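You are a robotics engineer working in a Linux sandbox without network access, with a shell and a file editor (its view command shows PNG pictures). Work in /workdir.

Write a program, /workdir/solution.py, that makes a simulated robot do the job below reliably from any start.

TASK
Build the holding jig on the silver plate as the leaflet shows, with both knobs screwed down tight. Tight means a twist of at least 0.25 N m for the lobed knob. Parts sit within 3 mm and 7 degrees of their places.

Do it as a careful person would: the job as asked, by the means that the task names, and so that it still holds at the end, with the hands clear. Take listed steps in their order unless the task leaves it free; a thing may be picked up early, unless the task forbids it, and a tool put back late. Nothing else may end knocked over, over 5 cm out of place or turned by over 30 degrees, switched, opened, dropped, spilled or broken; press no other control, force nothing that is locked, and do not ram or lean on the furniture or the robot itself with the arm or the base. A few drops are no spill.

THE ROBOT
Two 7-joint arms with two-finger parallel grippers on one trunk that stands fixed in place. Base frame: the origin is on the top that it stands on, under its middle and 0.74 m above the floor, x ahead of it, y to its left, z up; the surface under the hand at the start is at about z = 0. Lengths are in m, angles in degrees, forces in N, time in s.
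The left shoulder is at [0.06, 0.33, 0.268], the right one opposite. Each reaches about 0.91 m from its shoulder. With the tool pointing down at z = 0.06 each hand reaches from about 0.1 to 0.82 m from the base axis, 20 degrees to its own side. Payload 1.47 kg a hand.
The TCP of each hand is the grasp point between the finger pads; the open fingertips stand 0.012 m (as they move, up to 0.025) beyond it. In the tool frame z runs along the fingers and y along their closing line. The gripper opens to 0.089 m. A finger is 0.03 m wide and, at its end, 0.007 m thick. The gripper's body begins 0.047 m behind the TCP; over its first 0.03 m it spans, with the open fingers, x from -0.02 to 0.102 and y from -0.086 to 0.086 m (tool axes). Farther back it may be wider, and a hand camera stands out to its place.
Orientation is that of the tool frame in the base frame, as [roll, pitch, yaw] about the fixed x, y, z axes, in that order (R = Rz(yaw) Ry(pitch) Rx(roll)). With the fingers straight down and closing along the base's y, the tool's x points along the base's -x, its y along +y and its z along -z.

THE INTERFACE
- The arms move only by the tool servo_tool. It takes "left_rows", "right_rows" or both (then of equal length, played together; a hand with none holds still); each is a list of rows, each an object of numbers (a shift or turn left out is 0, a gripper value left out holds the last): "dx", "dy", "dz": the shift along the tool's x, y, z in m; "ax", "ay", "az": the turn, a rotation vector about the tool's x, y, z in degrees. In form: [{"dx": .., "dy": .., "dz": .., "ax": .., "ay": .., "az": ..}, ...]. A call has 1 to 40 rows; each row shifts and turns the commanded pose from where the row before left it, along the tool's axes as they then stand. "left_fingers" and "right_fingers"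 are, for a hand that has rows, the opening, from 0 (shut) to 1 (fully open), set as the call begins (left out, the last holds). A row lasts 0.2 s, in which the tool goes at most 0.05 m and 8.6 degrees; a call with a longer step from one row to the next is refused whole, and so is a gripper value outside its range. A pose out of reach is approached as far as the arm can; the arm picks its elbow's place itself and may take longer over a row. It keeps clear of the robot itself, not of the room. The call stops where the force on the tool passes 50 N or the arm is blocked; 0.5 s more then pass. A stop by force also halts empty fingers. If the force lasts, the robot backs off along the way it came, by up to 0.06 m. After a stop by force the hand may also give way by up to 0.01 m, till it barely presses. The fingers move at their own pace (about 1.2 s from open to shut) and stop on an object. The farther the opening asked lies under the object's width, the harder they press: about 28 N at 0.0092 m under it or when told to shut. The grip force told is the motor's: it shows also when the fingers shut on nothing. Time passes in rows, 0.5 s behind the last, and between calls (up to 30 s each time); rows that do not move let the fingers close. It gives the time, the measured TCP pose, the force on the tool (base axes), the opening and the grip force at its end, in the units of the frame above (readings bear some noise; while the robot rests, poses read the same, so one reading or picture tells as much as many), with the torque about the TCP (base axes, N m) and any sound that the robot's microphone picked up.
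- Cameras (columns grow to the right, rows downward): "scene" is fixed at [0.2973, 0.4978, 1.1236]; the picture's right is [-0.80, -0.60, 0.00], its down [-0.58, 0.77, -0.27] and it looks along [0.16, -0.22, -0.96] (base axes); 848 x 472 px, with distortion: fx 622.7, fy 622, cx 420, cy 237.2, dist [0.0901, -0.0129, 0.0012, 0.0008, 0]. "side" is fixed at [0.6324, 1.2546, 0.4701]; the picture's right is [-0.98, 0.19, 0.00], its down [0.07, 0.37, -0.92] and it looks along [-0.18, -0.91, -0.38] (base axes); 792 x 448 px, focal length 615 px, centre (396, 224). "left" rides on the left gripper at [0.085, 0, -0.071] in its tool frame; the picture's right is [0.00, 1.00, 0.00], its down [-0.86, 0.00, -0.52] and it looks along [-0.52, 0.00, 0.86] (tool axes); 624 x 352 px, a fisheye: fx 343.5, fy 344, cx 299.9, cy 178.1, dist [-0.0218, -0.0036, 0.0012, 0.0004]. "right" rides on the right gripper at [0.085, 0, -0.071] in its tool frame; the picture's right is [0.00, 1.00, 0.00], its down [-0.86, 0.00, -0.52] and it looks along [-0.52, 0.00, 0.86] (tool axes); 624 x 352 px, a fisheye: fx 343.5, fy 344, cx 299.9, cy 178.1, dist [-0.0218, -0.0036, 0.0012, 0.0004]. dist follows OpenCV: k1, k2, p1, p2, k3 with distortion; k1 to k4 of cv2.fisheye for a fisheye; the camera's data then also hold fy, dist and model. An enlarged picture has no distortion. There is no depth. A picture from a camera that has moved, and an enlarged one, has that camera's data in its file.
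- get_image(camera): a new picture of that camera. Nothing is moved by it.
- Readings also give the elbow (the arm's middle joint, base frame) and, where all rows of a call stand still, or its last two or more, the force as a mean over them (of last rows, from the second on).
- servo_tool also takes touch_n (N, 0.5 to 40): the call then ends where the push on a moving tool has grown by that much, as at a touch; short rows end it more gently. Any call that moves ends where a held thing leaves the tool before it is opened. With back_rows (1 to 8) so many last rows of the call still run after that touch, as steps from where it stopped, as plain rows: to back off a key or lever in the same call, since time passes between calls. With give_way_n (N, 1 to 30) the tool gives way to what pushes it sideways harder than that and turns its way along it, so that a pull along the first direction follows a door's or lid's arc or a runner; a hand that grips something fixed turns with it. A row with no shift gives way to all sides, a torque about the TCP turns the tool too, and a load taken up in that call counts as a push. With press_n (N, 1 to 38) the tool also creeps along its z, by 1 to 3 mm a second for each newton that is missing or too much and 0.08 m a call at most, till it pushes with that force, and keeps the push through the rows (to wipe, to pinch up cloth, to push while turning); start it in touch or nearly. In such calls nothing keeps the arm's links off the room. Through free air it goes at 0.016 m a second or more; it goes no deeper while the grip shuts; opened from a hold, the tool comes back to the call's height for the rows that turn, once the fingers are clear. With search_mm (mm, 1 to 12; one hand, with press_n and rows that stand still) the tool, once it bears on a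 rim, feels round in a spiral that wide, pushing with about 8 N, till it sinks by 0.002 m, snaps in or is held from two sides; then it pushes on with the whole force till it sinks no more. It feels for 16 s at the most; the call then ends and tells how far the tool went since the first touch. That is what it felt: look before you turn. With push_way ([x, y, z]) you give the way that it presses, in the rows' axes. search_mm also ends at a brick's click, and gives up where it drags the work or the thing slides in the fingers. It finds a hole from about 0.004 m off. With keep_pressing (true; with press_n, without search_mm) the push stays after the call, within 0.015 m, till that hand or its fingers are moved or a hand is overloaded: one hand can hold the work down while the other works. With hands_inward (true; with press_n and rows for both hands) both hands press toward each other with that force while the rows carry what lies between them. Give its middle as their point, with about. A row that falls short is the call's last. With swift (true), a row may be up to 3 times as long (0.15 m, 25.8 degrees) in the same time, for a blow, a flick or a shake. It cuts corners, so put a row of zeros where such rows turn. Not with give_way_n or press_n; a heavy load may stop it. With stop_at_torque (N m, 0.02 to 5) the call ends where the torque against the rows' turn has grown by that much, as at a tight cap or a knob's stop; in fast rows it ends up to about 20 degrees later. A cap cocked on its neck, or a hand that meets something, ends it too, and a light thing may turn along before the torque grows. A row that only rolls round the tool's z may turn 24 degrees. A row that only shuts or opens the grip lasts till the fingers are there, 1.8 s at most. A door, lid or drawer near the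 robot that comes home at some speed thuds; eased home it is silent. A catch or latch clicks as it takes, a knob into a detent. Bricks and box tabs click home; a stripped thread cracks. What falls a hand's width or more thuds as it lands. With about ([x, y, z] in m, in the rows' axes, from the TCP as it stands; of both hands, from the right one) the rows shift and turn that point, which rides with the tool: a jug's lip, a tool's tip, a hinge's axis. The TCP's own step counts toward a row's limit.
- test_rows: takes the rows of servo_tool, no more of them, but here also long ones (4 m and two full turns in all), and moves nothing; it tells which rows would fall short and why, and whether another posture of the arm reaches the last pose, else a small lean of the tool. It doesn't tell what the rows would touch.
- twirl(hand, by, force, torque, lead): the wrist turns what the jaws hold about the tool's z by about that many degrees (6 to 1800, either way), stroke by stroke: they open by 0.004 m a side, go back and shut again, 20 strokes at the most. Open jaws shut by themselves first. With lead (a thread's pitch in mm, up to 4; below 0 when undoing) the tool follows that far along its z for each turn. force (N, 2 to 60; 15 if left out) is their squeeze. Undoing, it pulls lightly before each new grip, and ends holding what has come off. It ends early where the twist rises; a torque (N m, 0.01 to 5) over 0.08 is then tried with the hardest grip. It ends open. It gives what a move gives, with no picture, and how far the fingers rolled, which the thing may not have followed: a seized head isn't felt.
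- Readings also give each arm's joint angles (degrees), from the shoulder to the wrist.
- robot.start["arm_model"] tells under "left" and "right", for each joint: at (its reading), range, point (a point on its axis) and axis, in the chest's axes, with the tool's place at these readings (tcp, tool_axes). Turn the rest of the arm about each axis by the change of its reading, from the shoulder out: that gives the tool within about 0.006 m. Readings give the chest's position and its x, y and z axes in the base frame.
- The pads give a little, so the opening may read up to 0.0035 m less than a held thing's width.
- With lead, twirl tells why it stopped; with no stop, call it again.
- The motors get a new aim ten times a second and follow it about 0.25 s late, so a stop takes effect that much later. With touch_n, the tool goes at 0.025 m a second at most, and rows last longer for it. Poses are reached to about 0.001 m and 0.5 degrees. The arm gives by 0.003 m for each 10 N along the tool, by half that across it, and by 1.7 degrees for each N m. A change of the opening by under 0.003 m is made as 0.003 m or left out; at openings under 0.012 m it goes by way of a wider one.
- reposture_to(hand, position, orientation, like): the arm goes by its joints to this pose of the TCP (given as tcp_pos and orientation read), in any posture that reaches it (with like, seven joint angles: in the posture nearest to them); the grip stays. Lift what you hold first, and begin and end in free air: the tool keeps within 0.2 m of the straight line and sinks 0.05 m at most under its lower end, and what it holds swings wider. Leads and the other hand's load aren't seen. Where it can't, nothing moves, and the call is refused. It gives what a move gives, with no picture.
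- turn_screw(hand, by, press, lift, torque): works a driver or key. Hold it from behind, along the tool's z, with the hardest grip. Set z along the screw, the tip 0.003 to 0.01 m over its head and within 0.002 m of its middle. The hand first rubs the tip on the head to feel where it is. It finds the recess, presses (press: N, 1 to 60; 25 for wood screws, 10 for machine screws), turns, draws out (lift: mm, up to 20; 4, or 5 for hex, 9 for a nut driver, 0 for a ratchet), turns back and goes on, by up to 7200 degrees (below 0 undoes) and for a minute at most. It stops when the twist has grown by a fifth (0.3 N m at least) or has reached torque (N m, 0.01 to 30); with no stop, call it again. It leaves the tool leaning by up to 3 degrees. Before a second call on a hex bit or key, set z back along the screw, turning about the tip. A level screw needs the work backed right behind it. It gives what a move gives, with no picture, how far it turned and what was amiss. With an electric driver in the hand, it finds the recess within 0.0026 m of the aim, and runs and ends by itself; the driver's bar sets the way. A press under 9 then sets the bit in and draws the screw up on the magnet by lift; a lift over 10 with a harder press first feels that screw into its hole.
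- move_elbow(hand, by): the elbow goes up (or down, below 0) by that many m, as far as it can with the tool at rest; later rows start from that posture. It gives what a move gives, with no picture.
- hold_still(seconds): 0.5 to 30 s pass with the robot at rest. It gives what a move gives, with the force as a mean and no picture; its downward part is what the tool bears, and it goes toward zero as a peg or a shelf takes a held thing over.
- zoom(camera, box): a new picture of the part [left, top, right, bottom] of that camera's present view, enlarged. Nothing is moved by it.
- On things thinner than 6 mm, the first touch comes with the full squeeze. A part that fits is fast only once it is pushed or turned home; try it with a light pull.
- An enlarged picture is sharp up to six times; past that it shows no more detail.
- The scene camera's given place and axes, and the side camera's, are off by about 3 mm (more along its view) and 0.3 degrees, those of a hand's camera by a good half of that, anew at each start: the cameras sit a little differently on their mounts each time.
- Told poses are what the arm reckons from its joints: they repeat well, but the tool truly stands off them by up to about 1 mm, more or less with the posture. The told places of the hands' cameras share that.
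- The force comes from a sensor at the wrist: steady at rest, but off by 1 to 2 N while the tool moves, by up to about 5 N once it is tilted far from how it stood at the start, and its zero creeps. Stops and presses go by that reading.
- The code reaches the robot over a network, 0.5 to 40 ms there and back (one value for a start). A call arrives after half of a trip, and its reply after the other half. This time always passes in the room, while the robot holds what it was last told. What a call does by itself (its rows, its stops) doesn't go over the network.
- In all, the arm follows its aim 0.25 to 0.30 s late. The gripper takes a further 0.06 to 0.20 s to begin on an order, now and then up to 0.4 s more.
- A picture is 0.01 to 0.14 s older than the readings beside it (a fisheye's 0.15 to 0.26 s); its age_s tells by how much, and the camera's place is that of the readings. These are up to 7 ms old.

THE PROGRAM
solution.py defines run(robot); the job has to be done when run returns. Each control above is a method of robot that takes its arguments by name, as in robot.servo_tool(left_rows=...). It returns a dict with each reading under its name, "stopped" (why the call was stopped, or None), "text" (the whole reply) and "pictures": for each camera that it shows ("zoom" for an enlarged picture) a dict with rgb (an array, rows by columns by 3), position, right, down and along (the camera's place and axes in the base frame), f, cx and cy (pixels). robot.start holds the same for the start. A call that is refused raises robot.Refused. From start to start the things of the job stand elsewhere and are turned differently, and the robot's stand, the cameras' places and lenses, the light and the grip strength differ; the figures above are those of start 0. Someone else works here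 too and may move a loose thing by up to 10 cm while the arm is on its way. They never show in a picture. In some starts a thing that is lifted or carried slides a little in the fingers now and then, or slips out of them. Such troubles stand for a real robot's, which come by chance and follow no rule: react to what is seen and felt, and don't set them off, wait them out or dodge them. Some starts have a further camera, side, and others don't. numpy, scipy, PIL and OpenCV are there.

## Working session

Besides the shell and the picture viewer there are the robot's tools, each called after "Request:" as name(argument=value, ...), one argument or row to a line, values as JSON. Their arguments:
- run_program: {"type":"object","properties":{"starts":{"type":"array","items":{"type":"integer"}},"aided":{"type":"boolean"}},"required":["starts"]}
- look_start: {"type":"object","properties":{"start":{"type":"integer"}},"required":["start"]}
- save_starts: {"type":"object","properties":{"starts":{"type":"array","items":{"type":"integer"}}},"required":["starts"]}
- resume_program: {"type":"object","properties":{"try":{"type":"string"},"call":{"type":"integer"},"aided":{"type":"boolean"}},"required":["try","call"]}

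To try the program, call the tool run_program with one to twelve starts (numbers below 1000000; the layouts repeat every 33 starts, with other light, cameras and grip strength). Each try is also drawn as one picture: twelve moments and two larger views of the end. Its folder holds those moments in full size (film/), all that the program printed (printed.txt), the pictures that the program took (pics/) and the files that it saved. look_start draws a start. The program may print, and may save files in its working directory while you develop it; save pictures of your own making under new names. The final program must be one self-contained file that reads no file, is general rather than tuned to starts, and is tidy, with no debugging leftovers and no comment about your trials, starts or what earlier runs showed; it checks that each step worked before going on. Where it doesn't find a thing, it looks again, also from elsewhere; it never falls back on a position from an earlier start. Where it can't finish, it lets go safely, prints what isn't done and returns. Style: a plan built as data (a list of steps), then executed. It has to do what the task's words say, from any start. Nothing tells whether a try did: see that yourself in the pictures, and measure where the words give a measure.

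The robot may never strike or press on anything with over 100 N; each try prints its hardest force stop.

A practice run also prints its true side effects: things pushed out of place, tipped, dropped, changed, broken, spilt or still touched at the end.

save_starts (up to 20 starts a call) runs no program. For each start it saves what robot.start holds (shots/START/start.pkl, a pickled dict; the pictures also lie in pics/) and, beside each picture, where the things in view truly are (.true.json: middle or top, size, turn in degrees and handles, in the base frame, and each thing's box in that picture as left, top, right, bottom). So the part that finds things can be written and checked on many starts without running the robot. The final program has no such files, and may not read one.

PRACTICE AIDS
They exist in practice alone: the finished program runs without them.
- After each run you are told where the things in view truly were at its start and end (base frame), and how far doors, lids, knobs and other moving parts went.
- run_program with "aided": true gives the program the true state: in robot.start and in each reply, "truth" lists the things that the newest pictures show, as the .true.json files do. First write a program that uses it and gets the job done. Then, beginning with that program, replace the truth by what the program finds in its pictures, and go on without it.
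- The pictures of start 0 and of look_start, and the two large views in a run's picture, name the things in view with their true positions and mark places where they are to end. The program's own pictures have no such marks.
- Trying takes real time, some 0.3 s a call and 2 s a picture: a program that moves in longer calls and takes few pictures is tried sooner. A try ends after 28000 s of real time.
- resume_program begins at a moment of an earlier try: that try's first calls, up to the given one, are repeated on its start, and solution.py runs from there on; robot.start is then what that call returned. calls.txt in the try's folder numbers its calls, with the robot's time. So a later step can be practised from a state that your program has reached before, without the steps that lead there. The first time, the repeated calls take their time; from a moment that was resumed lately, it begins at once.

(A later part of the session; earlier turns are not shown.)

```bash
cd /workdir && cat src/c_vision.py src/d_layout.py
```

```text
# ---------------------------------------------------------------------------------------------
# Pictures, and fitting models to them
# ---------------------------------------------------------------------------------------------

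class Camera:
    """Where a camera stands (x right, y down, z along its view) and how its lens draws."""

    def __init__(self, picture, pose=None):
        if pose is None:
            axes = np.column_stack([picture[key] for key in ("right", "down", "along")])
            pose = shift(*picture["position"])
            pose[:3, :3] = Rotation.from_matrix(axes).as_matrix()
        self.pose = pose
        self.picture = picture
        self.focal = np.array([picture["f"], picture.get("fy", picture["f"])], float)
        self.middle = np.array([picture["cx"], picture["cy"]], float)
        self.size = np.array(picture["rgb"].shape[1::-1])

    @property
    def eye(self):
        return self.pose[:3, 3]

    def project(self, points):
        local = (np.asarray(points) - self.eye) @ self.pose[:3, :3]
        lens = self.picture.get("model")
        if lens == "fisheye":
            off_axis = np.hypot(local[..., 0], local[..., 1]) + 1e-12
            angle = np.arctan2(off_axis, local[..., 2])
            bent = angle * np.polyval([*self.picture["dist"][::-1], 1], np.minimum(angle, 1.3) ** 2)
            return local[..., :2] * (bent / off_axis)[..., None] * self.focal + self.middle
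        flat = local[..., :2] / np.maximum(local[..., 2:], 1e-3)
        if lens is not None:
            k1, k2, p1, p2, k3 = self.picture["dist"]
            x, y = flat[..., 0], flat[..., 1]
            r2 = np.minimum(x * x + y * y, 2.0)
            gain = 1 + r2 * (k1 + r2 * (k2 + r2 * k3))
            flat = np.stack([x * gain + 2 * p1 * x * y + p2 * (r2 + 2 * x * x),
                             y * gain + p1 * (r2 + 2 * y * y) + 2 * p2 * x * y], axis=-1)
        return flat * self.focal + self.middle

    def shows(self, pixels, border=2):
        return np.all((pixels > border) & (pixels < self.size - border), axis=-1)

    def pixels_per_metre(self, point):
        return self.focal[0] / np.linalg.norm(point - self.eye)


def sample(image, pixels):
    """Image values at pixel places (a grid of them), zero outside."""
    grid = (pixels - 0.5).astype(np.float32)
    return cv2.remap(image, grid[..., 0], grid[..., 1], cv2.INTER_LINEAR)


def ramp(values, low, high):
    return np.clip((values - low) / (high - low), 0.0, 1.0)


def blueness(rgb):
    return ramp((rgb[..., 2] - rgb[..., 0]) / (rgb[..., 2] + rgb[..., 0] + 12), 0.10, 0.26)


DIRECTIONS = 8
COLOUR_MAPS = {"blue": DIRECTIONS, "black": DIRECTIONS + 2, "pale": DIRECTIONS + 4}


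class View(Camera):
    """A picture, with the things that were in front of the camera when it was taken."""

    def __init__(self, picture, pose=None, screens=()):
        super().__init__(picture, pose)
        self.screens = list(screens)
        self.rgb = picture["rgb"].astype(np.float32)
        self.level = max(float(np.percentile(self.rgb.mean(2), 70)), 30.0)
        self.tone = np.log(self.rgb / self.level + 0.2)

    @cached_property
    def half_maps(self):
        return self.maps(0.5)

    def maps(self, scale):
        """Shrunken maps of edges by direction, then of each colour and its absence."""
        def shrunk(image):
            return cv2.resize(image, None, fx=scale, fy=scale, interpolation=cv2.INTER_AREA)

        tone, rgb = cv2.GaussianBlur(shrunk(self.tone), (0, 0), 0.6), shrunk(self.rgb)
        gx, gy = (cv2.Sobel(tone, cv2.CV_32F, *order, scale=0.125) for order in ((1, 0), (0, 1)))
        strength = np.sqrt(np.mean(gx * gx + gy * gy, axis=2)) + 1e-6
        layers = []
        for angle in np.arange(DIRECTIONS) * np.pi / DIRECTIONS:
            across = np.sqrt(np.mean((gx * np.cos(angle) + gy * np.sin(angle)) ** 2, axis=2))
            edge = (across / strength) ** 6 * strength / (strength + 0.05)
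            layers.append(cv2.GaussianBlur(edge.astype(np.float32), (0, 0), 0.7))
        blue = blueness(rgb)
        black = ramp(rgb.mean(2) / self.level, 0.62, 0.42) * (1 - blue)
        pale = 1 - np.maximum(blue, black)
        return np.array(layers + [blue, 1 - blue, black, 1 - black, pale, 1 - pale], np.float32)


@dataclass
class Edges:
    """The edge points of a model that a view shows."""
    index: np.ndarray
    points: np.ndarray
    pixels: np.ndarray
    normals: np.ndarray
    outline: np.ndarray
    weights: np.ndarray


def visible_edges(model, pose, view, screens=(), every=1):
    eye = carry(inverse(pose), view.eye)
    rays = eye - model.points
    left, right = (np.einsum("ij,ij->i", rays, n) > 0 for n in (model.left, model.right))
    index = np.flatnonzero((left != right) | (left & (model.is_crease | model.is_rim)))[::every]
    points = carry(pose, model.points[index])
    index = index[view.shows(view.project(points), 4) & ((points[:, 2] > 1.5 * MM) | model.small)]
    starts = model.points[index] + 2 * MM * unit(rays[index]) * model.is_rim[index, None]
    index = index[~model.hides(starts, rays[index], owner=model.owner[index])]
    for screen in (*view.screens, *screens) if len(index) else ():
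        index = index[~screen.hides(carry(pose, model.points[index]), view.eye)]
    local = model.points[index]
    outward = unit(np.cross(model.tangents[index], rays[index]))
    outward *= np.where(np.einsum("ij,ij->i", outward, model.left[index] + model.right[index]) < 0,
                        -1.0, 1.0)[:, None]
    beside = local + 1.2 * MM * outward
    outline = (left != right)[index] & ~model.hides(beside, eye - beside, first=-1.0)
    points = carry(pose, local)
    pixels = view.project(points)
    along = unit(view.project(carry(pose, local + 0.1 * MM * model.tangents[index])) - pixels)
    normals = along[:, ::-1] * (1, -1)
    normals *= np.where(np.sum(normals * (view.project(carry(pose, beside)) - pixels), 1) < 0,
                        -1.0, 1.0)[:, None]
    foreshortened = np.linalg.norm(np.cross(model.tangents[index], unit(rays[index])), axis=1)
    weights = np.where(outline, 1.0, np.where(model.is_rim[index], 0.8, 0.4))
    return Edges(index, points, pixels, normals, outline,
                 weights * model.share[index] * foreshortened)


def template(model, edges, pixels_per_mm):
    """Pixel places, map numbers and weights that say what a model looks like in a view."""
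    angle = np.arctan2(edges.normals[:, 1], edges.normals[:, 0])
    places, layers = [edges.pixels], [np.round(angle / np.pi * DIRECTIONS).astype(int) % DIRECTIONS]
    weights = [edges.weights]
    colours = np.array([solid.colour for solid in model.solids] + [""])
    colours = colours[np.minimum(model.owner[edges.index], len(model.solids))]
    for colour, layer in COLOUR_MAPS.items():
        chosen = edges.outline & (colours == colour)
        sides = ((-1.5, 0), (-4.0, 0), (2.0, 1)) if colour != "pale" else ((-2.0, 0),)
        for reach, absent in sides:
            places.append(edges.pixels[chosen] + edges.normals[chosen] * reach * pixels_per_mm)
            layers.append(np.full(chosen.sum(), layer + absent))
            weights.append(edges.weights[chosen] * (0.5 if absent else 0.25))
    return np.vstack(places), np.concatenate(layers), np.concatenate(weights)


def search(model, views, poses, offsets, screens=(), grain=1.0 * MM, keep=1, every=1):
    """Tries every pose at every offset, and returns the best as (score, pose) pairs."""
    scores = np.zeros((len(poses), len(offsets)))
    totals = np.zeros(len(poses))
    centre = carry(poses[0], model.centre)
    for view in views:
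        density = view.pixels_per_metre(centre)
        scale = min(1.0, 1.0 / (density * grain))
        moves = np.round((view.project(centre + offsets) - view.project(centre)) * scale).astype(int)
        moves, back = np.unique(moves, axis=0, return_inverse=True)
        pad = int(np.abs(moves).max() + 5 * MM * density * scale) + 2
        maps = np.pad(view.maps(scale), ((0, 0), (pad, pad), (pad, pad)))
        _, height, width = maps.shape
        steps = moves[:, 1] * width + moves[:, 0]
        for i, pose in enumerate(poses):
            edges = visible_edges(model, pose, view, screens, every)
            places, layers, weights = template(model, edges, density * MM)
            column, row = (np.floor(places * scale).astype(int) + pad).T
            cells = (layers * height + row) * width + column
            scores[i] += (maps.ravel()[steps[:, None] + cells] @ weights)[back.ravel()]
            totals[i] += weights.sum()
    scores /= totals[:, None] + 8.0 / every
    best = scores.argmax(1)
    order = np.argsort(-scores.max(1))[:keep]
    return [(scores[i, best[i]], shift(*offsets[best[i]]) @ poses[i]) for i in order]


def find_edges(view, edges, reach):
    """For each edge point: how far off (pixels) the picture's edge lies, and how clear it is."""
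    if not len(edges.pixels):
        return np.zeros(0), np.zeros(0)
    density = view.pixels_per_metre(edges.points.mean(0))
    step = max(0.5, reach * density / 10)
    offsets = np.arange(-14, 15) * step
    across = edges.pixels[:, None] + offsets[None, :, None] * edges.normals[:, None]
    along = edges.normals[:, None, ::-1] * (1, -1) * max(1.0, 0.3 * MM * density)
    profile = np.mean([sample(view.rgb, across + k * along) for k in (-1.5, -0.5, 0.5, 1.5)], 0)
    profile = cv2.GaussianBlur(profile, (7, 1), max(0.7, 0.8 / step))
    change = profile[:, 4:] - profile[:, :-4]
    slope = np.linalg.norm(change, axis=2)
    contrast = np.sqrt(np.mean((change / (profile[:, 2:-2] + 0.2 * view.level)) ** 2, axis=2))
    contrast *= view.shows(across[:, 2:-2], 2 + 2 * step)
    before, middle, after = slope[:, :-2], slope[:, 1:-1], slope[:, 2:]
    contrast = contrast[:, 1:-1] * ((middle >= before) & (middle > after))
    offsets = offsets[3:-3]
    best = (np.sqrt(contrast) * np.exp(-0.5 * (offsets / (6 * step)) ** 2)).argmax(1)
    rows = np.arange(len(best))
    a, b, c = before[rows, best], middle[rows, best], after[rows, best]
    fine = np.clip((a - c) / (2 * np.minimum(a - 2 * b + c, -1e-6)), -0.5, 0.5)
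    return offsets[best] + fine * step, ramp(contrast[rows, best], 0.04, 0.2)


def freedom(millimetres, degrees, frame=np.eye(4)):
    """How firmly a fit is tied to its first guess, from the leeway along a frame's axes."""
    leeway = np.r_[np.multiply(millimetres, MM), np.radians(degrees)]
    axes = np.kron(np.eye(2), frame[:3, :3])
    return axes @ np.diag(leeway ** -2.0) @ axes.T


def level(millimetres, degrees):
    """Ties for a thing that stands on a level surface."""
    return freedom((millimetres, millimetres, 0.3), (0.05, 0.05, degrees))


def fit(things, views, ties, screens=(), reaches=(2.5, 1.5, 1.0, 0.7, 0.5), guess=None):
    """Moves things, as one rigid body, onto the edges in the views; returns that motion.

    The motion is tied to none at all; its search may begin at a guess.
    """
    pivot = np.mean([thing.centre for thing in things], axis=0)
    state = np.zeros(6)
    if guess is not None:
        state = np.r_[carry(guess, pivot) - pivot, rotation_between(np.eye(4), guess)]
    for reach in reaches:
        rows, misses, weights = [], [], []
        motion = nudge(np.eye(4), pivot, state)
        moved = [Thing(thing.model, motion @ thing.pose) for thing in things]
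        for view, thing in product(views, moved):
            others = [other for other in moved if other is not thing]
            edges = visible_edges(thing.model, thing.pose, view, (*screens, *others))
            offsets, clarity = find_edges(view, edges, reach * MM)
            slopes = np.column_stack([
                np.sum((view.project(edges.points + 1e-5 * axis) - edges.pixels) * edges.normals, 1)
                for axis in np.eye(3)]) / 1e-5
            density = np.linalg.norm(slopes, axis=1)
            slopes /= density[:, None]
            rows.append(np.c_[slopes, np.cross(edges.points - pivot - state[:3], slopes)])
            misses.append(offsets / density)
            weights.append(edges.weights * clarity)
        rows, misses, weights = np.vstack(rows), np.concatenate(misses), np.concatenate(weights)
        weights *= 30 * len(views) / max(weights.sum(), 30 * len(views)) / (0.2 * MM) ** 2
        step = np.zeros(6)
        for _ in range(5):
            robust = weights / (1 + ((misses - rows @ step) / (0.35 * reach * MM)) ** 2) ** 2
            step = np.linalg.solve(rows.T * robust @ rows + ties, rows.T * robust @ misses - ties @ state)
        state += step
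    return nudge(np.eye(4), pivot, state)


def agreement(thing, views, screens=(), tolerance=0.45):
    """The share of a thing's edges and colours that the views bear out, from 0 to 1."""
    found = total = 0.0
    for view in views:
        edges = visible_edges(thing.model, thing.pose, view, screens)
        density = view.pixels_per_metre(thing.centre)
        offsets, clarity = find_edges(view, edges, 2.2 * tolerance * MM)
        close = np.exp(-0.5 * (offsets / max(tolerance * MM * density, 0.7)) ** 2)
        places, layers, weights = template(thing.model, edges, density * MM)
        count = len(offsets)
        cells = np.clip(places[count:] * 0.5, 0, view.size // 2 - 1).astype(int)
        colours = view.half_maps[layers[count:], cells[:, 1], cells[:, 0]]
        found += weights @ np.r_[close * clarity, colours]
        total += weights.sum()
    return found / (total + 8.0)



# ---------------------------------------------------------------------------------------------
# The bench seen from above
# ---------------------------------------------------------------------------------------------

class Grid:
    """Square cells over the space within the left arm's reach."""

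    def __init__(self, cell):
        self.cell = cell
        self.origin = np.array([-0.25, -0.5])
        self.shape = (round(1.56 / cell), round(1.44 / cell))

    def points(self, height=0.0):
        rows, columns = np.indices(self.shape) + 0.5
        return np.dstack([columns * self.cell + self.origin[0], rows * self.cell + self.origin[1],
                          np.broadcast_to(height, self.shape)])

    def cells(self, points):
        return (points[..., :2] - self.origin) / self.cell

    def index(self, points):
        """The numbers of the cells under points, for reading a flattened map."""
        column, row = ((np.clip((points[..., i] - float(self.origin[i])) / self.cell, 0, size - 1))
                       .astype(np.int32) for i, size in enumerate(self.shape[::-1]))
        return row * self.shape[1] + column


def disc(radius):
    return cv2.getStructuringElement(cv2.MORPH_ELLIPSE, (2 * round(radius) + 1,) * 2)


def colour_terms(rgb):
    """Brightness, coolness and greenness, as logarithms."""
    red, green, blue = np.moveaxis(np.log(rgb + 4), -1, 0)
    return np.stack([(red + green + blue) / 3, blue - red, 2 * green - red - blue], axis=-1)


SURFACE_COLOURS = {PLATE: (0.55, 0.40, -0.08), TRAY: (-0.2, 0.40, 0.02), LEAFLET: (0.15, 0.28, -0.06)}
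COLOUR_SCATTER = np.array([0.28, 0.11, 0.06])


class Overview:
    """A wide view, redrawn from above with its colours measured against the wooden top."""

    def __init__(self, view):
        self.view = view
        self.contents = []  # the parts that it turned out to show
        self.grid = Grid(4 * MM)
        terms, shown = self.plan(0.0)
        wood = shown & (terms[..., 1] < np.percentile(terms[shown][:, 1], 15) + 0.12)
        self.wood_colour = np.median(terms[wood], axis=0)
        wood = cv2.morphologyEx(wood.astype(np.uint8), cv2.MORPH_OPEN, disc(2))
        _, labels, sizes, _ = cv2.connectedComponentsWithStats(wood)
        rows, columns = np.nonzero(wood & (sizes[:, cv2.CC_STAT_AREA] > 1500)[labels])
        self.bench = cv2.fillConvexPoly(np.zeros_like(wood), cv2.convexHull(np.c_[columns, rows]), 1)

    def plan(self, height, grid=None):
        pixels = self.view.project((grid or self.grid).points(height))
        hidden = silhouettes(self.view, self.view.screens, 4)
        shown = self.view.shows(pixels) & (sample(hidden, pixels) == 0)
        return colour_terms(sample(self.view.rgb, pixels)), shown

    def find(self, model, count):
        """Likely poses of a large flat thing, from the colour within and around its face."""
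        corners = model.solids[0].rings[-1]
        middle = corners.mean(0)
        rim = spread(corners, np.roll(corners, -1, axis=0), 30 * MM)[0] - middle
        inward = -unit(rim) * 12 * MM
        marks = np.vstack([rim + inward, 0.5 * rim, rim - inward]) + middle
        weights = np.repeat([0.7, 0.3, -1.0], len(rim)) / len(rim)
        levels = np.round(marks[:, 2] / (10 * MM)).astype(int)
        pad, likeness = 100, {}
        for level in set(levels):
            terms, shown = self.plan(level * 10 * MM)
            off = (terms - self.wood_colour - SURFACE_COLOURS[model]) / COLOUR_SCATTER
            alike = np.where(shown, np.exp(-0.25 * np.sum(off ** 2, axis=-1)), 0.3)
            likeness[level] = np.pad(cv2.blur(alike.astype(np.float32), (3, 3)), pad)
        headings = np.arange(0, 360, 4)
        height, width = self.grid.shape
        scores = np.zeros((len(headings), height, width), np.float32)
        for score, heading in zip(scores, headings):
            steps = np.round(carry(turn("z", heading), marks)[:, :2] / self.grid.cell).astype(int) + pad
            for (column, row), level, weight in zip(steps, levels, weights):
                score += np.float32(weight) * likeness[level][row:row + height, column:column + width]
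        best, places, poses = scores.max(0) * self.bench, self.grid.points(), []
        for _ in range(count):
            cell = np.unravel_index(best.argmax(), best.shape)
            poses.append(shift(*places[cell]) @ turn("z", headings[scores[:, *cell].argmax()]))
            best[np.linalg.norm(places - places[cell], axis=-1) < 0.12] = 0
        return poses

    def locate(self, model, count, contents=()):
        """The things of a large flat kind that the view bears out, at most so many."""
        found = []
        for pose in self.find(model, count + 1):
            options = []
            for start in (pose, pose @ turn("z", 180, about=model.centre)):
                group = [Thing(model, start)] + [part.at(start @ part.nest) for part in contents]
                motion = fit(group[:1], [self.view], level(20, 6), reaches=(16, 10, 6, 4, 3))
                scores = [agreement(Thing(thing.model, motion @ thing.pose), [self.view], tolerance=2.5)
                          for thing in group]
                options.append(((scores[0] + np.mean(scores)) / 2, Thing(model, motion @ start)))
            found.append(max(options, key=lambda option: option[0]))
            note("locate", [round(float(f[0]), 2) for f in options])  # DEV
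        found.sort(key=lambda option: -option[0])
        return [thing for score, thing in found[:count] if score > 0.38]

    def on_bench(self, points, margin):
        inner = cv2.erode(self.bench, disc(margin / self.grid.cell))
        return inner.ravel()[self.grid.index(points)] > 0

    def clutter(self, surfaces, known, earlier=None):
        """Places on the bench where something lies that is not among the known things.

        Given an earlier overview from the same camera, only what has come since then counts.
        """
        grid = Grid(2 * MM)
        kinds, heights = np.zeros(grid.shape, np.uint8), np.zeros(grid.shape)
        for kind, surface in enumerate(surfaces, 1):
            face = carry(surface.pose, surface.model.solids[0].rings[-1])
            cv2.fillConvexPoly(kinds, grid.cells(face).astype(np.int32), kind)
            heights[kinds == kind] = face[0, 2]
        places = grid.points(heights)
        pixels = self.view.project(places)
        terms, shown = self.plan(heights, grid)
        shown &= self.on_bench(places, 12 * MM)
        covered = silhouettes(self.view, known, 6)
        for surface in surfaces:
            covered |= markings(self.view, surface)
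        odd = oddities(terms, kinds, shown & (sample(covered, pixels) == 0))
        if earlier:
            terms_then, shown_then = earlier.plan(heights, grid)
            shown &= shown_then & (sample(silhouettes(self.view, known, 3), pixels) == 0)
            change = cv2.blur(terms - terms_then, (3, 3))
            change = np.linalg.norm((change - np.median(change[shown], 0)) / COLOUR_SCATTER, axis=-1)
            vacated = sample(silhouettes(self.view, earlier.contents, 14), pixels) > 0
            odd = np.where(vacated, odd, shown & (change > 0.7))
        odd = cv2.morphologyEx(odd.astype(np.uint8), cv2.MORPH_CLOSE, disc(1))
        odd = cv2.morphologyEx(odd, cv2.MORPH_OPEN, disc(2))
        self.odd = odd; self.shown = shown; self.terms = terms  # DEV
        count, labels = cv2.connectedComponents(cv2.dilate(odd, disc(2)))
        blobs = [places[(labels == label) & (odd > 0)] for label in range(1, count)]
        sites = [np.r_[blob[:, :2].mean(0), np.median(blob[:, 2])]
                 for blob in blobs if 25 <= len(blob) <= 2000]
        return [site + (self.view.eye - site) * (1, 1, 0) * 0.02 / self.view.eye[2] for site in sites]


def oddities(terms, kinds, shown):
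    """Which cells differ in colour from the surface of their kind around them."""
    odd = np.zeros(kinds.shape, bool)
    for kind in np.unique(kinds[shown]):
        area = shown & (kinds == kind)
        off = (terms - np.median(terms[area], axis=0)) / COLOUR_SCATTER
        plain = (area & (np.abs(off).max(-1) < 2)).astype(np.float32)
        usual = cv2.blur(off * plain[..., None], (41, 41)) / (cv2.blur(plain, (41, 41))[..., None] + 1e-6)
        odd |= area & (np.linalg.norm(off - usual, axis=-1) > 1.1)
    return odd


def silhouettes(view, things, margin):
    """A mask of the pixels that things cover, widened by a margin in millimetres."""
    mask = np.zeros(view.size[::-1], np.uint8)
    for thing in things:
        for solid in thing.model.solids:
            corners = carry(thing.pose, solid.corners)
            corners = corners[(corners - view.eye) @ view.pose[:3, 2] > 0.02]
            if len(corners) > 2:
                outline = cv2.convexHull(view.project(corners).astype(np.int32))
                width = 2 * margin * MM * view.pixels_per_metre(corners.mean(0))
                cv2.fillConvexPoly(mask, outline, 1)
                cv2.polylines(mask, [outline], True, 1, int(np.clip(width, 1, 60)))
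    return mask


def markings(view, surface):
    """A mask of the pixels near the edges, holes and studs of the plate or a tray."""
    mask = np.zeros(view.size[::-1], np.uint8)
    radius = int(5 * MM * view.pixels_per_metre(surface.centre)) + 1
    for pixel in view.project(carry(surface.pose, surface.model.points)).astype(int):
        cv2.circle(mask, tuple(map(int, pixel)), radius, 1, -1)
    return mask
```

```bash
cd /workdir && cat build.py devtail.py ed.py lint.py sm.py dv.py; ls runs | tail -40
```

```text
# python build.py [final] | [dev script]
import glob,sys
src=''.join(open(f).read() for f in sorted(glob.glob('/workdir/src/*.py')))
if sys.argv[1:]==['final']:
    src=''.join(l for l in src.splitlines(True) if not l.rstrip().endswith('# DEV'))
else:
    src+=open('/workdir/devtail.py').read()
    for a in sys.argv[1:]: src+='\n'+(open(a).read() if a.endswith('.py') else a)+'\n'
open('/workdir/solution.py','w').write(src)
compile(src,'solution.py','exec');print(len(src.splitlines()),'lines')

# ---- dev instrumentation ----
import pickle as _pickle, time as _time
_LOG=[];_ST={'robot':None,'t':0,'views':[],'quiet':False}
def _fmt(x):
    if isinstance(x,Thing):
        p=x.pose;return '%s[%s y%.1f t%.1f]'%(x.part.name if x.part else 'thing',' '.join('%.1f'%v for v in x.centre/MM),np.degrees(np.arctan2(p[1,0],p[0,0])),angle_between(p[:3,2],UP))
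    if isinstance(x,(float,np.floating)): return '%.2f'%x
    if isinstance(x,np.ndarray): return '('+' '.join('%.2f'%v for v in x.ravel())+')'
    if isinstance(x,tuple): return '('+' '.join(map(_fmt,x))+')'
    return str(x)
def note(*a):
    line='%.0f #%d '%(_ST['t'],len(_ST['views'])-1)+' '.join(map(_fmt,a))
    if _ST['robot'] is None:
        if not _ST['quiet']: print(line)
    else:
        with open('log.txt','a') as f: f.write(line+'\n')
def _pack(th): return (th.part.name if th.part else {PLATE:'plate',TRAY:'tray',LEAFLET:'leaflet'}.get(th.model,'unknown'),th.pose)
def _unpack(x):
    n,p=x
    for q in PARTS:
        if q.name==n: return q.at(p)
    return Thing({'plate':PLATE,'tray':TRAY,'leaflet':LEAFLET,'unknown':UNKNOWN}[n],p)
_call=Hand.call
def _call2(self,control,**a):
    t=_ST['t'];r=_call(self,control,**a);_ST['t']=self.reading['t']
    if _ST['robot'] is not None:
        with open('moves.txt','a') as f:
            o={k:(len(v) if k.endswith('rows') else np.round(v,2).tolist() if not isinstance(v,str) else v) for k,v in a.items()}
            f.write('%.1f %s %s -> %s F%s M%s gap%.1f q%s %s\n'%(_ST['t'],control,o,self.read('tcp_pos').tolist(),self.read('force').tolist(),self.read('moment').tolist(),self.gap,self.read('joint angles').round().astype(int).tolist(),' | '.join(l for l in self.reading['text'].split('\n') if l and not l.startswith(('t:','left_','right_','chest ')))[:500]))
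    return r
Hand.call=_call2
_view=Hand.view
def _view2(self,picture):
    v=_view(self,picture);b=_ST.get('bench')
    rec=dict(picture={k:x for k,x in picture.items()},pose=v.pose,tool=self.pose,gap=self.gap,t=_ST['t'],things=[_pack(x) for x in (b.jig+b.trays+b.stock if b and b.plate else [])],truth=_ST.get('truth'))
    _ST['views'].append(1)
    if _ST['robot'] is not None:
        rec['picture']['rgb']=cv2.imencode('.png',picture['rgb'])[1]
        with open('views.pkl','ab') as f: _pickle.dump(rec,f)
    return v
Hand.view=_view2
class _Spy:
    def __init__(s,r): s._r=r;s.start=r.start;s.Refused=r.Refused
    def __getattr__(s,n):
        def f(**a):
            r=getattr(s._r,n)(**a);_ST['truth']=r.get('truth');return r
        return f
_binit=Bench.__init__
def _binit2(self,robot,*a):
    _ST['robot']=robot;_ST['bench']=self;_binit(self,_Spy(robot),*a)
Bench.__init__=_binit2
def load_views(path):
    out=[]
    with open(path+'/views.pkl','rb') as f:
        while True:
            try: r=_pickle.load(f)
            except EOFError: break
            r['picture']['rgb']=cv2.imdecode(r['picture']['rgb'],1)
            v=View(r['picture'],r['pose'],[Thing(fingers(round(r['gap'])),r['tool'])]);v.tool=r['tool'];v.things=[_unpack(x) for x in r['things']];v.t=r['t'];v.truth=r['truth'];v.gap=r['gap']
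            out.append(v)
    return out

_fit_part=Fitter.fit_part
def _fit_part2(self,step):
    b=self.bench;n=PLAN.index(step)
    note('=== STEP',n,step.side,step.part.name)
    if _ST['robot'] is not None:
        with open('state%d.pkl'%n,'wb') as f: _pickle.dump(dict(t=_ST['t'],n=n,plate=b.plate.pose,trays=[_pack(x) for x in b.trays],leaflets=[_pack(x) for x in b.leaflets],stock=[_pack(x) for x in b.stock],strangers=[_pack(x) for x in b.strangers],mount=b.hand.mount_error,mask=cv2.imencode('.png',b.overview.bench)[1].tobytes()),f)
    if n>=_ST.get('stop',99): raise Setback('dev stop')
    if n in _ST.get('skip',()): return
    return _fit_part(self,step)
Fitter.fit_part=_fit_part2
def _resume(robot,blob):
    import base64
    s=_pickle.loads(base64.b64decode(blob))
    def stow(b):
        b.fixtures.append(Hand(robot,'right').outline())
    def survey(b):
        Bench.survey=old
        b.plate=Thing(PLATE,s['plate'])
        for k in ('trays','leaflets','stock','strangers'): setattr(b,k,[_unpack(x) for x in s[k]])
        b.hand.mount_error=s['mount'];b.built=[(st.part,st.seat) for st in PLAN[:s['n']]]
        b.overview=Overview.__new__(Overview);b.overview.grid=Grid(4*MM);b.overview.bench=cv2.imdecode(np.frombuffer(s['mask'],np.uint8),0)
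    old=Bench.survey;Bench.survey=survey;Bench.stow_right_arm=stow
    fp=Fitter.fit_part
    Fitter.fit_part=lambda self,step: fp(self,step) if PLAN.index(step)>=s['n'] else None
    _run(robot)
_run=run
def sub(path, old, new, count=1):
    s=open(path).read()
    assert s.count(old)>=1, (path, old)
    assert count!=1 or s.count(old)==1, (path, old, s.count(old))
    open(path,'w').write(s.replace(old,new))
def between(path, a, b, new):
    s=open(path).read();i=s.index(a);j=s.index(b,i+1) if b else len(s)
    open(path,'w').write(s[:i]+new+s[j:])
A,B,C,D,E,F,G,H=('src/'+n+'.py' for n in 'a_geometry b_models c_vision d_layout e_planning f_arm g_bench h_fitter'.split())
# undefined names / unused definitions / long lines in the final build
import ast,builtins,glob,symtable,re,sys
src=''.join(open(f).read() for f in sorted(glob.glob('/workdir/src/*.py')))
src=''.join(l for l in src.splitlines(True) if not l.rstrip().endswith('# DEV'))
top=symtable.symtable(src,'x','exec');g={s.get_name() for s in top.get_symbols() if s.is_assigned() or s.is_imported()}
def walk(t):
    for s in t.get_symbols():
        if s.is_global() and s.is_referenced() and s.get_name() not in g and not hasattr(builtins,s.get_name()): print('undefined',s.get_name(),'in',t.get_name())
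        if t.get_type()=='function' and s.is_local() and not s.is_referenced() and not s.get_name().startswith(('_','.')) and s.get_name()!='self' and not any(s.get_name() in [x.get_name() for x in c.get_symbols()] for c in desc(t)): print('unused local',s.get_name(),'in',t.get_name())
    for c in t.get_children(): walk(c)
def desc(t): return [x for c in t.get_children() for x in [c]+desc(c)]
walk(top)
tree=ast.parse(src)
defs={n.name for n in ast.walk(tree) if isinstance(n,(ast.FunctionDef,ast.ClassDef))}|g
for d in sorted(defs):
    if len(re.findall(r'\b'+d+r'\b',src))<2 and not d.startswith('__'): print('unused',d)
attrs={n.attr for n in ast.walk(tree) if isinstance(n,ast.Attribute) and isinstance(n.ctx,ast.Store)}|defs|{n.target.id for n in ast.walk(tree) if isinstance(n,ast.AnnAssign)}
for n in ast.walk(tree):
    if isinstance(n,ast.Attribute) and n.attr not in attrs:
        b=n.value;name=b.id if isinstance(b,ast.Name) else b.attr if isinstance(b,ast.Attribute) else ''
        if name in('self','bench','hand','hold','part','step','thing','overview','terrain','fitter','view','model','grasps'): print('attr?',name,n.attr,n.lineno)
long=[i+1 for i,l in enumerate(src.splitlines()) if len(l)>100]
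print(len(long),'long lines',long if 'v' in sys.argv else '')
# summary of a batch: setbacks and notable lines
import sys,glob,re
for d in sorted(glob.glob(f'runs/{sys.argv[1]}_start*'),key=lambda s:int(s.split('start')[1])):
    if len(sys.argv)>2 and d.split('start')[1] not in sys.argv[2:]: continue
    print('---',d);step=-1;prev=None
    try: L=open(d+'/log.txt').read().splitlines()
    except OSError: continue
    for l in L:
        if '=== STEP' in l: step=l.split()[4];continue
        w=l.split(' ',2)
        if 'SETBACK' in l or (step!=-1 and ('identify' in l)) or ' drag' in l or ('twirl' in l and 'None' not in l) or ('measure' in l and float(l.split()[3])<0.6) or ('track' in l and float(l.split(']')[1].split()[0])<0.62) or ' laid' in l:
            t=w[2][:130]
            if t!=prev: print(step,w[0],w[1],t)
            prev=t
# dev prelude: loads the dev build and helpers
import subprocess,glob,json,time,sys,pickle
subprocess.run([sys.executable,'/workdir/build.py'],stdout=subprocess.DEVNULL) if 0 else None
_src=''.join(open(f).read() for f in sorted(glob.glob('/workdir/src/*.py')))+open('/workdir/devtail.py').read()
open('/workdir/all.py','w').write(_src);exec(compile(_src,'/workdir/all.py','exec'))
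np.set_printoptions(suppress=True,linewidth=170,precision=2)
exec('def yaw'+open('/workdir/dimfit.py').read().split('def yaw')[1])
def picture(path):
    d=json.load(open(path+'.json'));d['rgb']=cv2.imread(path+'.png')[...,::-1].copy();return d
def scene_of(run,k=1): return picture(sorted(glob.glob(run+'/pics/*_scene.png'))[k][:-4])
def state(run,n):
    s=pickle.load(open(f'runs/{run}/state{n}.pkl','rb'))
    b=Bench.__new__(Bench);b.needed=PARTS*2;b.plate=Thing(PLATE,s['plate']);b.shunned=[];b.hand=None;b.placed=b.lost=None
    for k in ('trays','leaflets','stock','strangers'): setattr(b,k,[_unpack(x) for x in s[k]])
    b.built=[(st.part,st.seat) for st in PLAN[:n]];b.fixtures=[Thing(ROBOT,np.eye(4))]
    b.overview=Overview.__new__(Overview);b.overview.grid=Grid(4*MM);b.overview.bench=cv2.imdecode(np.frombuffer(s['mask'],np.uint8),0)
    return b
008_start34
008_start35
008_start36
008_start37
008_start38
008_start40
008_start44
008_start46
008_start49
008_start51
008_start52
009_start34
009_start37
009_start40
009_start49
010_start41
011_start41
012_start41
013_start33
013_start41
013_start43
014_start34
014_start36
014_start38
014_start40
014_start46
014_start49
015_start33
015_start34
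015_start35
015_start36
015_start37
015_start38
015_start39
015_start40
015_start42
015_start44
015_start45
015_start46
sol_015.py
```

```bash
cd /workdir && sed -n 1,200p runs/015_start45/log.txt | grep -n -E "STEP|choose|drag|identify|SETB" | head -60; grep -n -A14 "touch_n': 2}" runs/015_start45/moves.txt | head -30 | cut -c1-260; ls runs/015_start45 runs/015_start45/film
```

```text
35:52 #7 identify 2 load cell[664.2 566.6 28.2 y-17.2 t0.8] 0.58
36:52 #7 identify 2 load cell[664.2 566.6 28.2 y-17.2 t0.8] 0.58
37:52 #7 identify 2 load cell[664.2 566.6 28.2 y-17.2 t0.8] 0.58
38:73 #8 identify 3 load cell[664.8 566.8 27.7 y118.0 t0.5] 0.64
39:73 #8 identify 3 load cell[664.8 566.8 27.7 y118.0 t0.5] 0.64
40:73 #8 identify 3 load cell[664.8 566.8 27.7 y118.0 t0.5] 0.64
43:108 #10 identify 2 None 0
44:108 #10 identify 2 riser block[339.4 18.7 20.1 y130.6 t0.5] 0.87
46:120 #12 identify 2 None 0
47:120 #12 identify 2 load cell[304.1 -22.4 15.2 y3.2 t0.3] 0.74
50:133 #14 identify 2 None 0
51:133 #14 identify 2 riser block[691.5 384.0 20.3 y170.9 t0.2] 0.80
54:146 #16 identify 2 None 0
55:146 #16 identify 2 probe holder[179.4 329.2 23.3 y-103.0 t32.4] 0.23
56:146 #16 identify 2 probe holder[172.6 314.5 26.0 y45.6 t129.6] 0.24
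59:166 #18 identify 2 None 0
60:166 #18 identify 2 probe holder[832.6 420.7 15.8 y33.3 t110.1] 0.85
62:166 #18 === STEP 0 left stop post
63:166 #18 choose stop post[574.6 482.9 47.5 y-137.0 t0.0] 3.02 grasp (-0.00 0.00 55.48) 0.00 15
73:193 #21 === STEP 1 right stop post
74:193 #21 choose stop post[155.6 49.9 47.4 y-129.4 t0.0] 3.18 grasp (-0.00 0.00 55.48) 0.00 15
83:222 #24 === STEP 2 left riser block
84:222 #24 choose riser block[691.5 384.0 20.3 y170.9 t0.2] 4.63 grasp (-0.00 -13.84 31.78) 20.00 36
93:248 #27 === STEP 3 right riser block
94:248 #27 choose riser block[339.4 18.7 20.1 y130.6 t0.5] 5.29 grasp (-0.00 -13.95 38.40) 30.00 36
105:277 #30 === STEP 4 left load cell
106:277 #30 choose load cell[664.8 566.8 27.7 y118.0 t0.5] 3.71 grasp (-0.00 0.00 29.44) 0.00 32
116:305 #33 === STEP 5 right load cell
117:305 #33 choose load cell[304.1 -22.4 15.2 y3.2 t0.3] 3.04 grasp (-0.00 0.00 26.94) 0.00 32
127:330 #36 === STEP 6 left rest pad
128:330 #36 choose rest pad[550.8 548.1 28.8 y-137.0 t0.0] 3.75 grasp (-0.00 0.00 26.38) 0.00 40
137:355 #39 === STEP 7 right rest pad
138:355 #39 choose rest pad[123.3 111.4 28.7 y-129.2 t0.0] 5.89 grasp (-0.04 0.00 28.74) 20.00 40
147:382 #42 === STEP 8 left probe holder
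148:382 #42 choose probe holder[275.8 94.5 37.5 y-129.3 t0.0] 2.91 grasp (-0.00 -1.63 42.18) 0.00 30
159:411 #46 === STEP 9 right probe holder
160:411 #46 choose probe holder[832.6 420.7 15.8 y33.3 t110.1] inf grasp (-0.00 11.13 56.70) 20.00 28
161:420 #46 drag (-0.40 0.80 1.90) (-28.28 28.28 0.00)
162:422 #46 dragged (-0.30 0.40 -0.50) probe holder[805.0 449.3 15.8 y33.3 t110.1]
163:424 #46 SETBACK probe holder the probe holder lies where it cannot be grasped
166:451 #48 identify 2 probe holder[817.6 441.0 15.6 y33.4 t110.5] 0.30
167:451 #48 identify 2 probe holder[833.4 420.2 15.5 y33.3 t109.9] 0.84
169:451 #48 choose probe holder[833.4 420.2 15.5 y33.3 t109.9] inf grasp (-0.00 11.13 56.70) 20.00 28
170:466 #48 drag (-0.50 0.40 1.40) (-28.28 28.28 0.00)
171:469 #48 dragged (-0.10 0.30 -0.50) probe holder[804.9 448.3 15.5 y33.3 t109.9]
172:470 #48 SETBACK probe holder the probe holder lies where it cannot be grasped
176:495 #50 identify 2 probe holder[815.2 444.9 16.2 y32.9 t110.6] 0.28
177:495 #50 identify 2 probe holder[834.4 420.5 15.3 y32.5 t109.9] 0.82
179:495 #50 choose probe holder[834.4 420.5 15.3 y32.5 t109.9] inf grasp (-0.00 11.13 56.70) 20.00 28
180:509 #50 drag (-0.40 0.70 1.60) (-28.28 28.28 0.00)
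181:512 #50 dragged (-0.40 0.40 -0.60) probe holder[807.3 448.5 15.3 y32.5 t109.9]
182:514 #50 SETBACK probe holder the probe holder lies where it cannot be grasped
186:540 #52 identify 2 None 0
187:540 #52 identify 2 probe holder[835.4 420.0 14.5 y33.0 t110.0] 0.83
189:540 #52 choose probe holder[835.4 420.0 14.5 y33.0 t110.0] inf grasp (-0.00 11.13 56.70) 20.00 28
190:554 #52 drag (-1.40 0.70 0.90) (-28.28 28.28 0.00)
191:556 #52 dragged (-0.70 0.60 -0.10) probe holder[807.3 448.2 14.5 y33.0 t110.0]
192:558 #52 SETBACK probe holder the probe holder lies where it cannot be grasped
196:584 #54 identify 2 probe holder[819.6 440.7 15.7 y33.3 t110.0] 0.30
197:584 #54 identify 2 probe holder[836.1 420.4 15.4 y33.5 t110.4] 0.82
122:418.8 servo_tool {'left_rows': 17, 'touch_n': 2} -> [0.822, 0.4261, 0.0662] F[-0.5, 1.0, 0.4] M[-0.04, -0.05, -0.03] gap0.0 q[-1, 59, -18, 63, 51, 44, -70] left joints allow a turn about the tool's z of: [140.0, -250.0] | stopped in row 13 (left hand): the
123-419.9 servo_tool {'left_rows': 3} -> [0.8222, 0.4259, 0.0662] F[-0.4, 0.8, 1.9] M[-0.07, -0.05, -0.05] gap0.0 q[-1, 59, -18, 63, 51, 44, -70] left joints allow a turn about the tool's z of: [140.0, -250.0]
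124-422.4 servo_tool {'left_rows': 10, 'touch_n': 12} -> [0.7944, 0.4547, 0.0641] F[-0.3, 0.4, -0.5] M[-0.05, -0.09, -0.03] gap0.0 q[-3, 54, -17, 72, 52, 42, -76] left joints allow a turn about the tool's z of: [150.0, -250.0]
125-424.4 servo_tool {'left_rows': 7} -> [0.7944, 0.4553, 0.1249] F[-0.5, 0.6, -0.4] M[-0.07, -0.1, -0.04] gap0.0 q[-2, 49, -19, 72, 49, 47, -72] left joints allow a turn about the tool's z of: [150.0, -250.0]
126-426.1 servo_tool {'left_rows': 6, 'touch_n': 15} -> [0.7946, 0.4548, 0.1448] F[-0.2, 0.9, -0.3] M[-0.1, -0.06, -0.06] gap0.0 q[-2, 48, -20, 71, 47, 49, -70] left joints allow a turn about the tool's z of: [150.0, -250.0]
127-432.3 servo_tool {'left_rows': 28, 'left_fingers': 1.0} -> [-0.0306, 0.8421, 0.3512] F[-0.6, 0.3, -0.3] M[-0.02, -0.11, -0.01] gap88.8 q[-43, 20, -70, 85, 18, 88, -13] left joints allow a turn about the tool's z of: [170.0, -210.0]
128-434.3 reposture_to {'hand': 'left', 'position': [-0.03, 0.84, 0.35], 'orientation': [-179.8, 0.1, 99.8], 'like': [-99.94, 8.8, 0.0, 85.99, -0.2, 85.31, -0.12]} -> [-0.0305, 0.8423, 0.3512] F[-0.6, 0.4, -0.2] M[-0.03, -0.09, -0.01] gap88.8 q[-97, 9, -3, 86,
129-442.7 servo_tool {'left_rows': 36, 'left_fingers': 1.0} -> [0.7681, 0.3592, 0.1367] F[-0.4, 0.6, -0.2] M[-0.05, -0.08, -0.04] gap88.8 q[-22, 50, 38, 72, -49, 61, -110] left joints allow a turn about the tool's z of: [70.0, -330.0]
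130-451.0 servo_tool {'left_rows': 38, 'left_fingers': 1.0} -> [0.7421, 0.5106, 0.1715] F[-0.6, 0.4, -0.6] M[-0.06, -0.11, -0.01] gap88.8 q[-25, 45, 9, 64, 12, 62, 111] left joints allow a turn about the tool's z of: [310.0, -70.0]
131-460.7 servo_tool {'left_rows': 25, 'left_fingers': 0.0} -> [0.8235, 0.4252, 0.0987] F[-0.5, 0.2, -0.2] M[-0.02, -0.1, -0.01] gap0.0 q[-34, 62, 39, 65, -18, 39, -37] left joints allow a turn about the tool's z of: [150.0, -240.0]
132-461.8 move_elbow {'hand': 'left', 'by': 0.2} -> [0.8233, 0.4252, 0.0992] F[-0.4, 0.6, -0.4] M[-0.07, -0.11, -0.03] gap0.0 q[-25, 57, 24, 65, 2, 38, -48] left hand out of reach, approached as far as the arm can: row 1
133:465.0 servo_tool {'left_rows': 18, 'touch_n': 2} -> [0.8237, 0.4252, 0.067] F[-0.5, 0.2, -0.4] M[-0.03, -0.11, -0.01] gap0.0 q[-25, 60, 24, 65, 2, 35, -48] left joints allow a turn about the tool's z of: [150.0, -240.0] | stopped in row 13 (left hand): the
134-466.1 servo_tool {'left_rows': 3} -> [0.8239, 0.4254, 0.067] F[-0.5, 0.4, 1.4] M[-0.05, -0.1, -0.02] gap0.0 q[-25, 60, 24, 65, 2, 35, -48] left joints allow a turn about the tool's z of: [150.0, -240.0]
135-468.6 servo_tool {'left_rows': 10, 'touch_n': 12} -> [0.7952, 0.4533, 0.0664] F[-0.1, 0.3, -0.5] M[-0.04, -0.06, -0.03] gap0.0 q[-31, 56, 25, 75, 3, 32, -52] left joints allow a turn about the tool's z of: [150.0, -250.0]
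136-470.5 servo_tool {'left_rows': 7} -> [0.7949, 0.4531, 0.1265] F[-0.5, 0.4, -0.5] M[-0.06, -0.13, -0.02] gap0.0 q[-31, 50, 26, 74, 4, 38, -50] left joints allow a turn about the tool's z of: [150.0, -250.0]
137-472.2 servo_tool {'left_rows': 6, 'touch_n': 15} -> [0.7946, 0.4533, 0.1465] F[-0.5, 0.7, -0.7] M[-0.11, -0.13, -0.04] gap0.0 q[-31, 48, 26, 73, 4, 40, -50] left joints allow a turn about the tool's z of: [150.0, -250.0]
138-478.4 servo_tool {'left_rows': 28, 'left_fingers': 1.0} -> [-0.0314, 0.8404, 0.3491] F[-0.4, 0.2, -0.5] M[-0.01, -0.06, -0.02] gap88.8 q[-90, 8, -11, 87, 2, 84, -2] left joints allow a turn about the tool's z of: [170.0, -180.0]
139-486.9 servo_tool {'left_rows': 36, 'left_fingers': 1.0} -> [0.7709, 0.3598, 0.1371] F[-0.2, 0.8, -0.1] M[-0.1, -0.05, -0.06] gap88.8 q[-19, 49, 33, 71, -45, 59, -112] left joints allow a turn about the tool's z of: [70.0, -320.0]
140-495.1 servo_tool {'left_rows': 38, 'left_fingers': 1.0} -> [0.7434, 0.5107, 0.1718] F[-0.1, 0.4, -0.4] M[-0.05, -0.04, -0.02] gap88.8 q[-21, 46, 2, 63, 17, 64, 108] left joints allow a turn about the tool's z of: [310.0, -70.0]
141-505.2 servo_tool {'left_rows': 27, 'left_fingers': 0.0} -> [0.8236, 0.426, 0.0969] F[-0.5, 0.6, -0.7] M[-0.08, -0.12, -0.04] gap0.0 q[-31, 60, 34, 65, -11, 38, -41] left joints allow a turn about the tool's z of: [150.0, -240.0]
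142:508.3 servo_tool {'left_rows': 17, 'touch_n': 2} -> [0.8238, 0.4264, 0.0661] F[-0.9, 0.6, 0.1] M[-0.04, -0.08, -0.03] gap0.0 q[-30, 63, 33, 65, -11, 36, -42] left joints allow a turn about the tool's z of: [150.0, -240.0] | stopped in row 13 (left hand): t
143-509.4 servo_tool {'left_rows': 3} -> [0.824, 0.4266, 0.0661] F[-0.4, 0.7, 1.6] M[-0.06, -0.1, -0.03] gap0.0 q[-30, 63, 33, 65, -11, 35, -42] left joints allow a turn about the tool's z of: [150.0, -240.0]
144-511.9 servo_tool {'left_rows': 10, 'touch_n': 12} -> [0.7967, 0.4544, 0.0645] F[-0.4, 0.4, -0.6] M[-0.05, -0.11, -0.04] gap0.0 q[-36, 59, 34, 74, -10, 32, -44] left joints allow a turn about the tool's z of: [150.0, -250.0]
145-513.9 servo_tool {'left_rows': 7} -> [0.7963, 0.4544, 0.1245] F[-0.3, 0.6, -0.3] M[-0.08, -0.07, -0.05] gap0.0 q[-37, 53, 36, 74, -9, 38, -43] left joints allow a turn about the tool's z of: [150.0, -250.0]
146-515.6 servo_tool {'left_rows': 6, 'touch_n': 15} -> [0.7967, 0.4545, 0.1451] F[-0.6, 0.5, -0.3] M[-0.07, -0.1, -0.03] gap0.0 q[-37, 52, 36, 73, -8, 40, -43] left joints allow a turn about the tool's z of: [150.0, -240.0]
147-521.8 servo_tool {'left_rows': 28, 'left_fingers': 1.0} -> [-0.0298, 0.8434, 0.3519] F[-0.2, 0.4, -0.1] M[-0.04, -0.04, -0.01] gap88.8 q[-106, 9, 6, 86, -1, 85, 1] left joints allow a turn about the tool's z of: [180.0, -170.0]
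148-530.2 servo_tool {'left_rows': 36, 'left_fingers': 1.0} -> [0.7722, 0.359, 0.1425] F[-0.2, 0.4, -0.2] M[-0.04, -0.06, -0.04] gap88.8 q[-24, 52, 43, 70, -53, 64, -109] left joints allow a turn about the tool's z of: [70.0, -320.0]
149-531.6 move_elbow {'hand': 'left', 'by': 0.2} -> [0.7721, 0.3594, 0.1426] F[-0.7, 0.6, 0.0] M[-0.07, -0.12, -0.06] gap88.8 q[-5, 44, 9, 72, -25, 53, -121] left hand out of reach, approached as far as the arm can: row 1
150-539.9 servo_tool {'left_rows': 38, 'left_fingers': 1.0} -> [0.7431, 0.5103, 0.1704] F[-0.2, 0.2, -0.3] M[-0.01, -0.05, -0.01] gap88.8 q[-7, 48, -23, 63, 38, 68, 100] left joints allow a turn about the tool's z of: [300.0, -80.0]
151-549.8 servo_tool {'left_rows': 25, 'left_fingers': 0.0} -> [0.8251, 0.426, 0.097] F[-0.8, 0.7, -0.4] M[-0.1, -0.15, -0.03] gap0.0 q[-15, 56, 7, 64, 22, 40, -57] left joints allow a turn about the tool's z of: [140.0, -240.0]
runs/015_start45:
calls.txt
film
film.png
log.txt
moves.txt
pics
printed.txt
solution.py
state0.pkl
state1.pkl
state2.pkl
state3.pkl
state4.pkl
state5.pkl
state6.pkl
state7.pkl
state8.pkl
state9.pkl
views.pkl

runs/015_start45/film:
00_0s.png
01_73s.png
02_174s.png
03_286s.png
04_400s.png
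05_568s.png
06_702s.png
07_878s.png
08_965s.png
09_1141s.png
10_1272s.png
11_1448s.png
```

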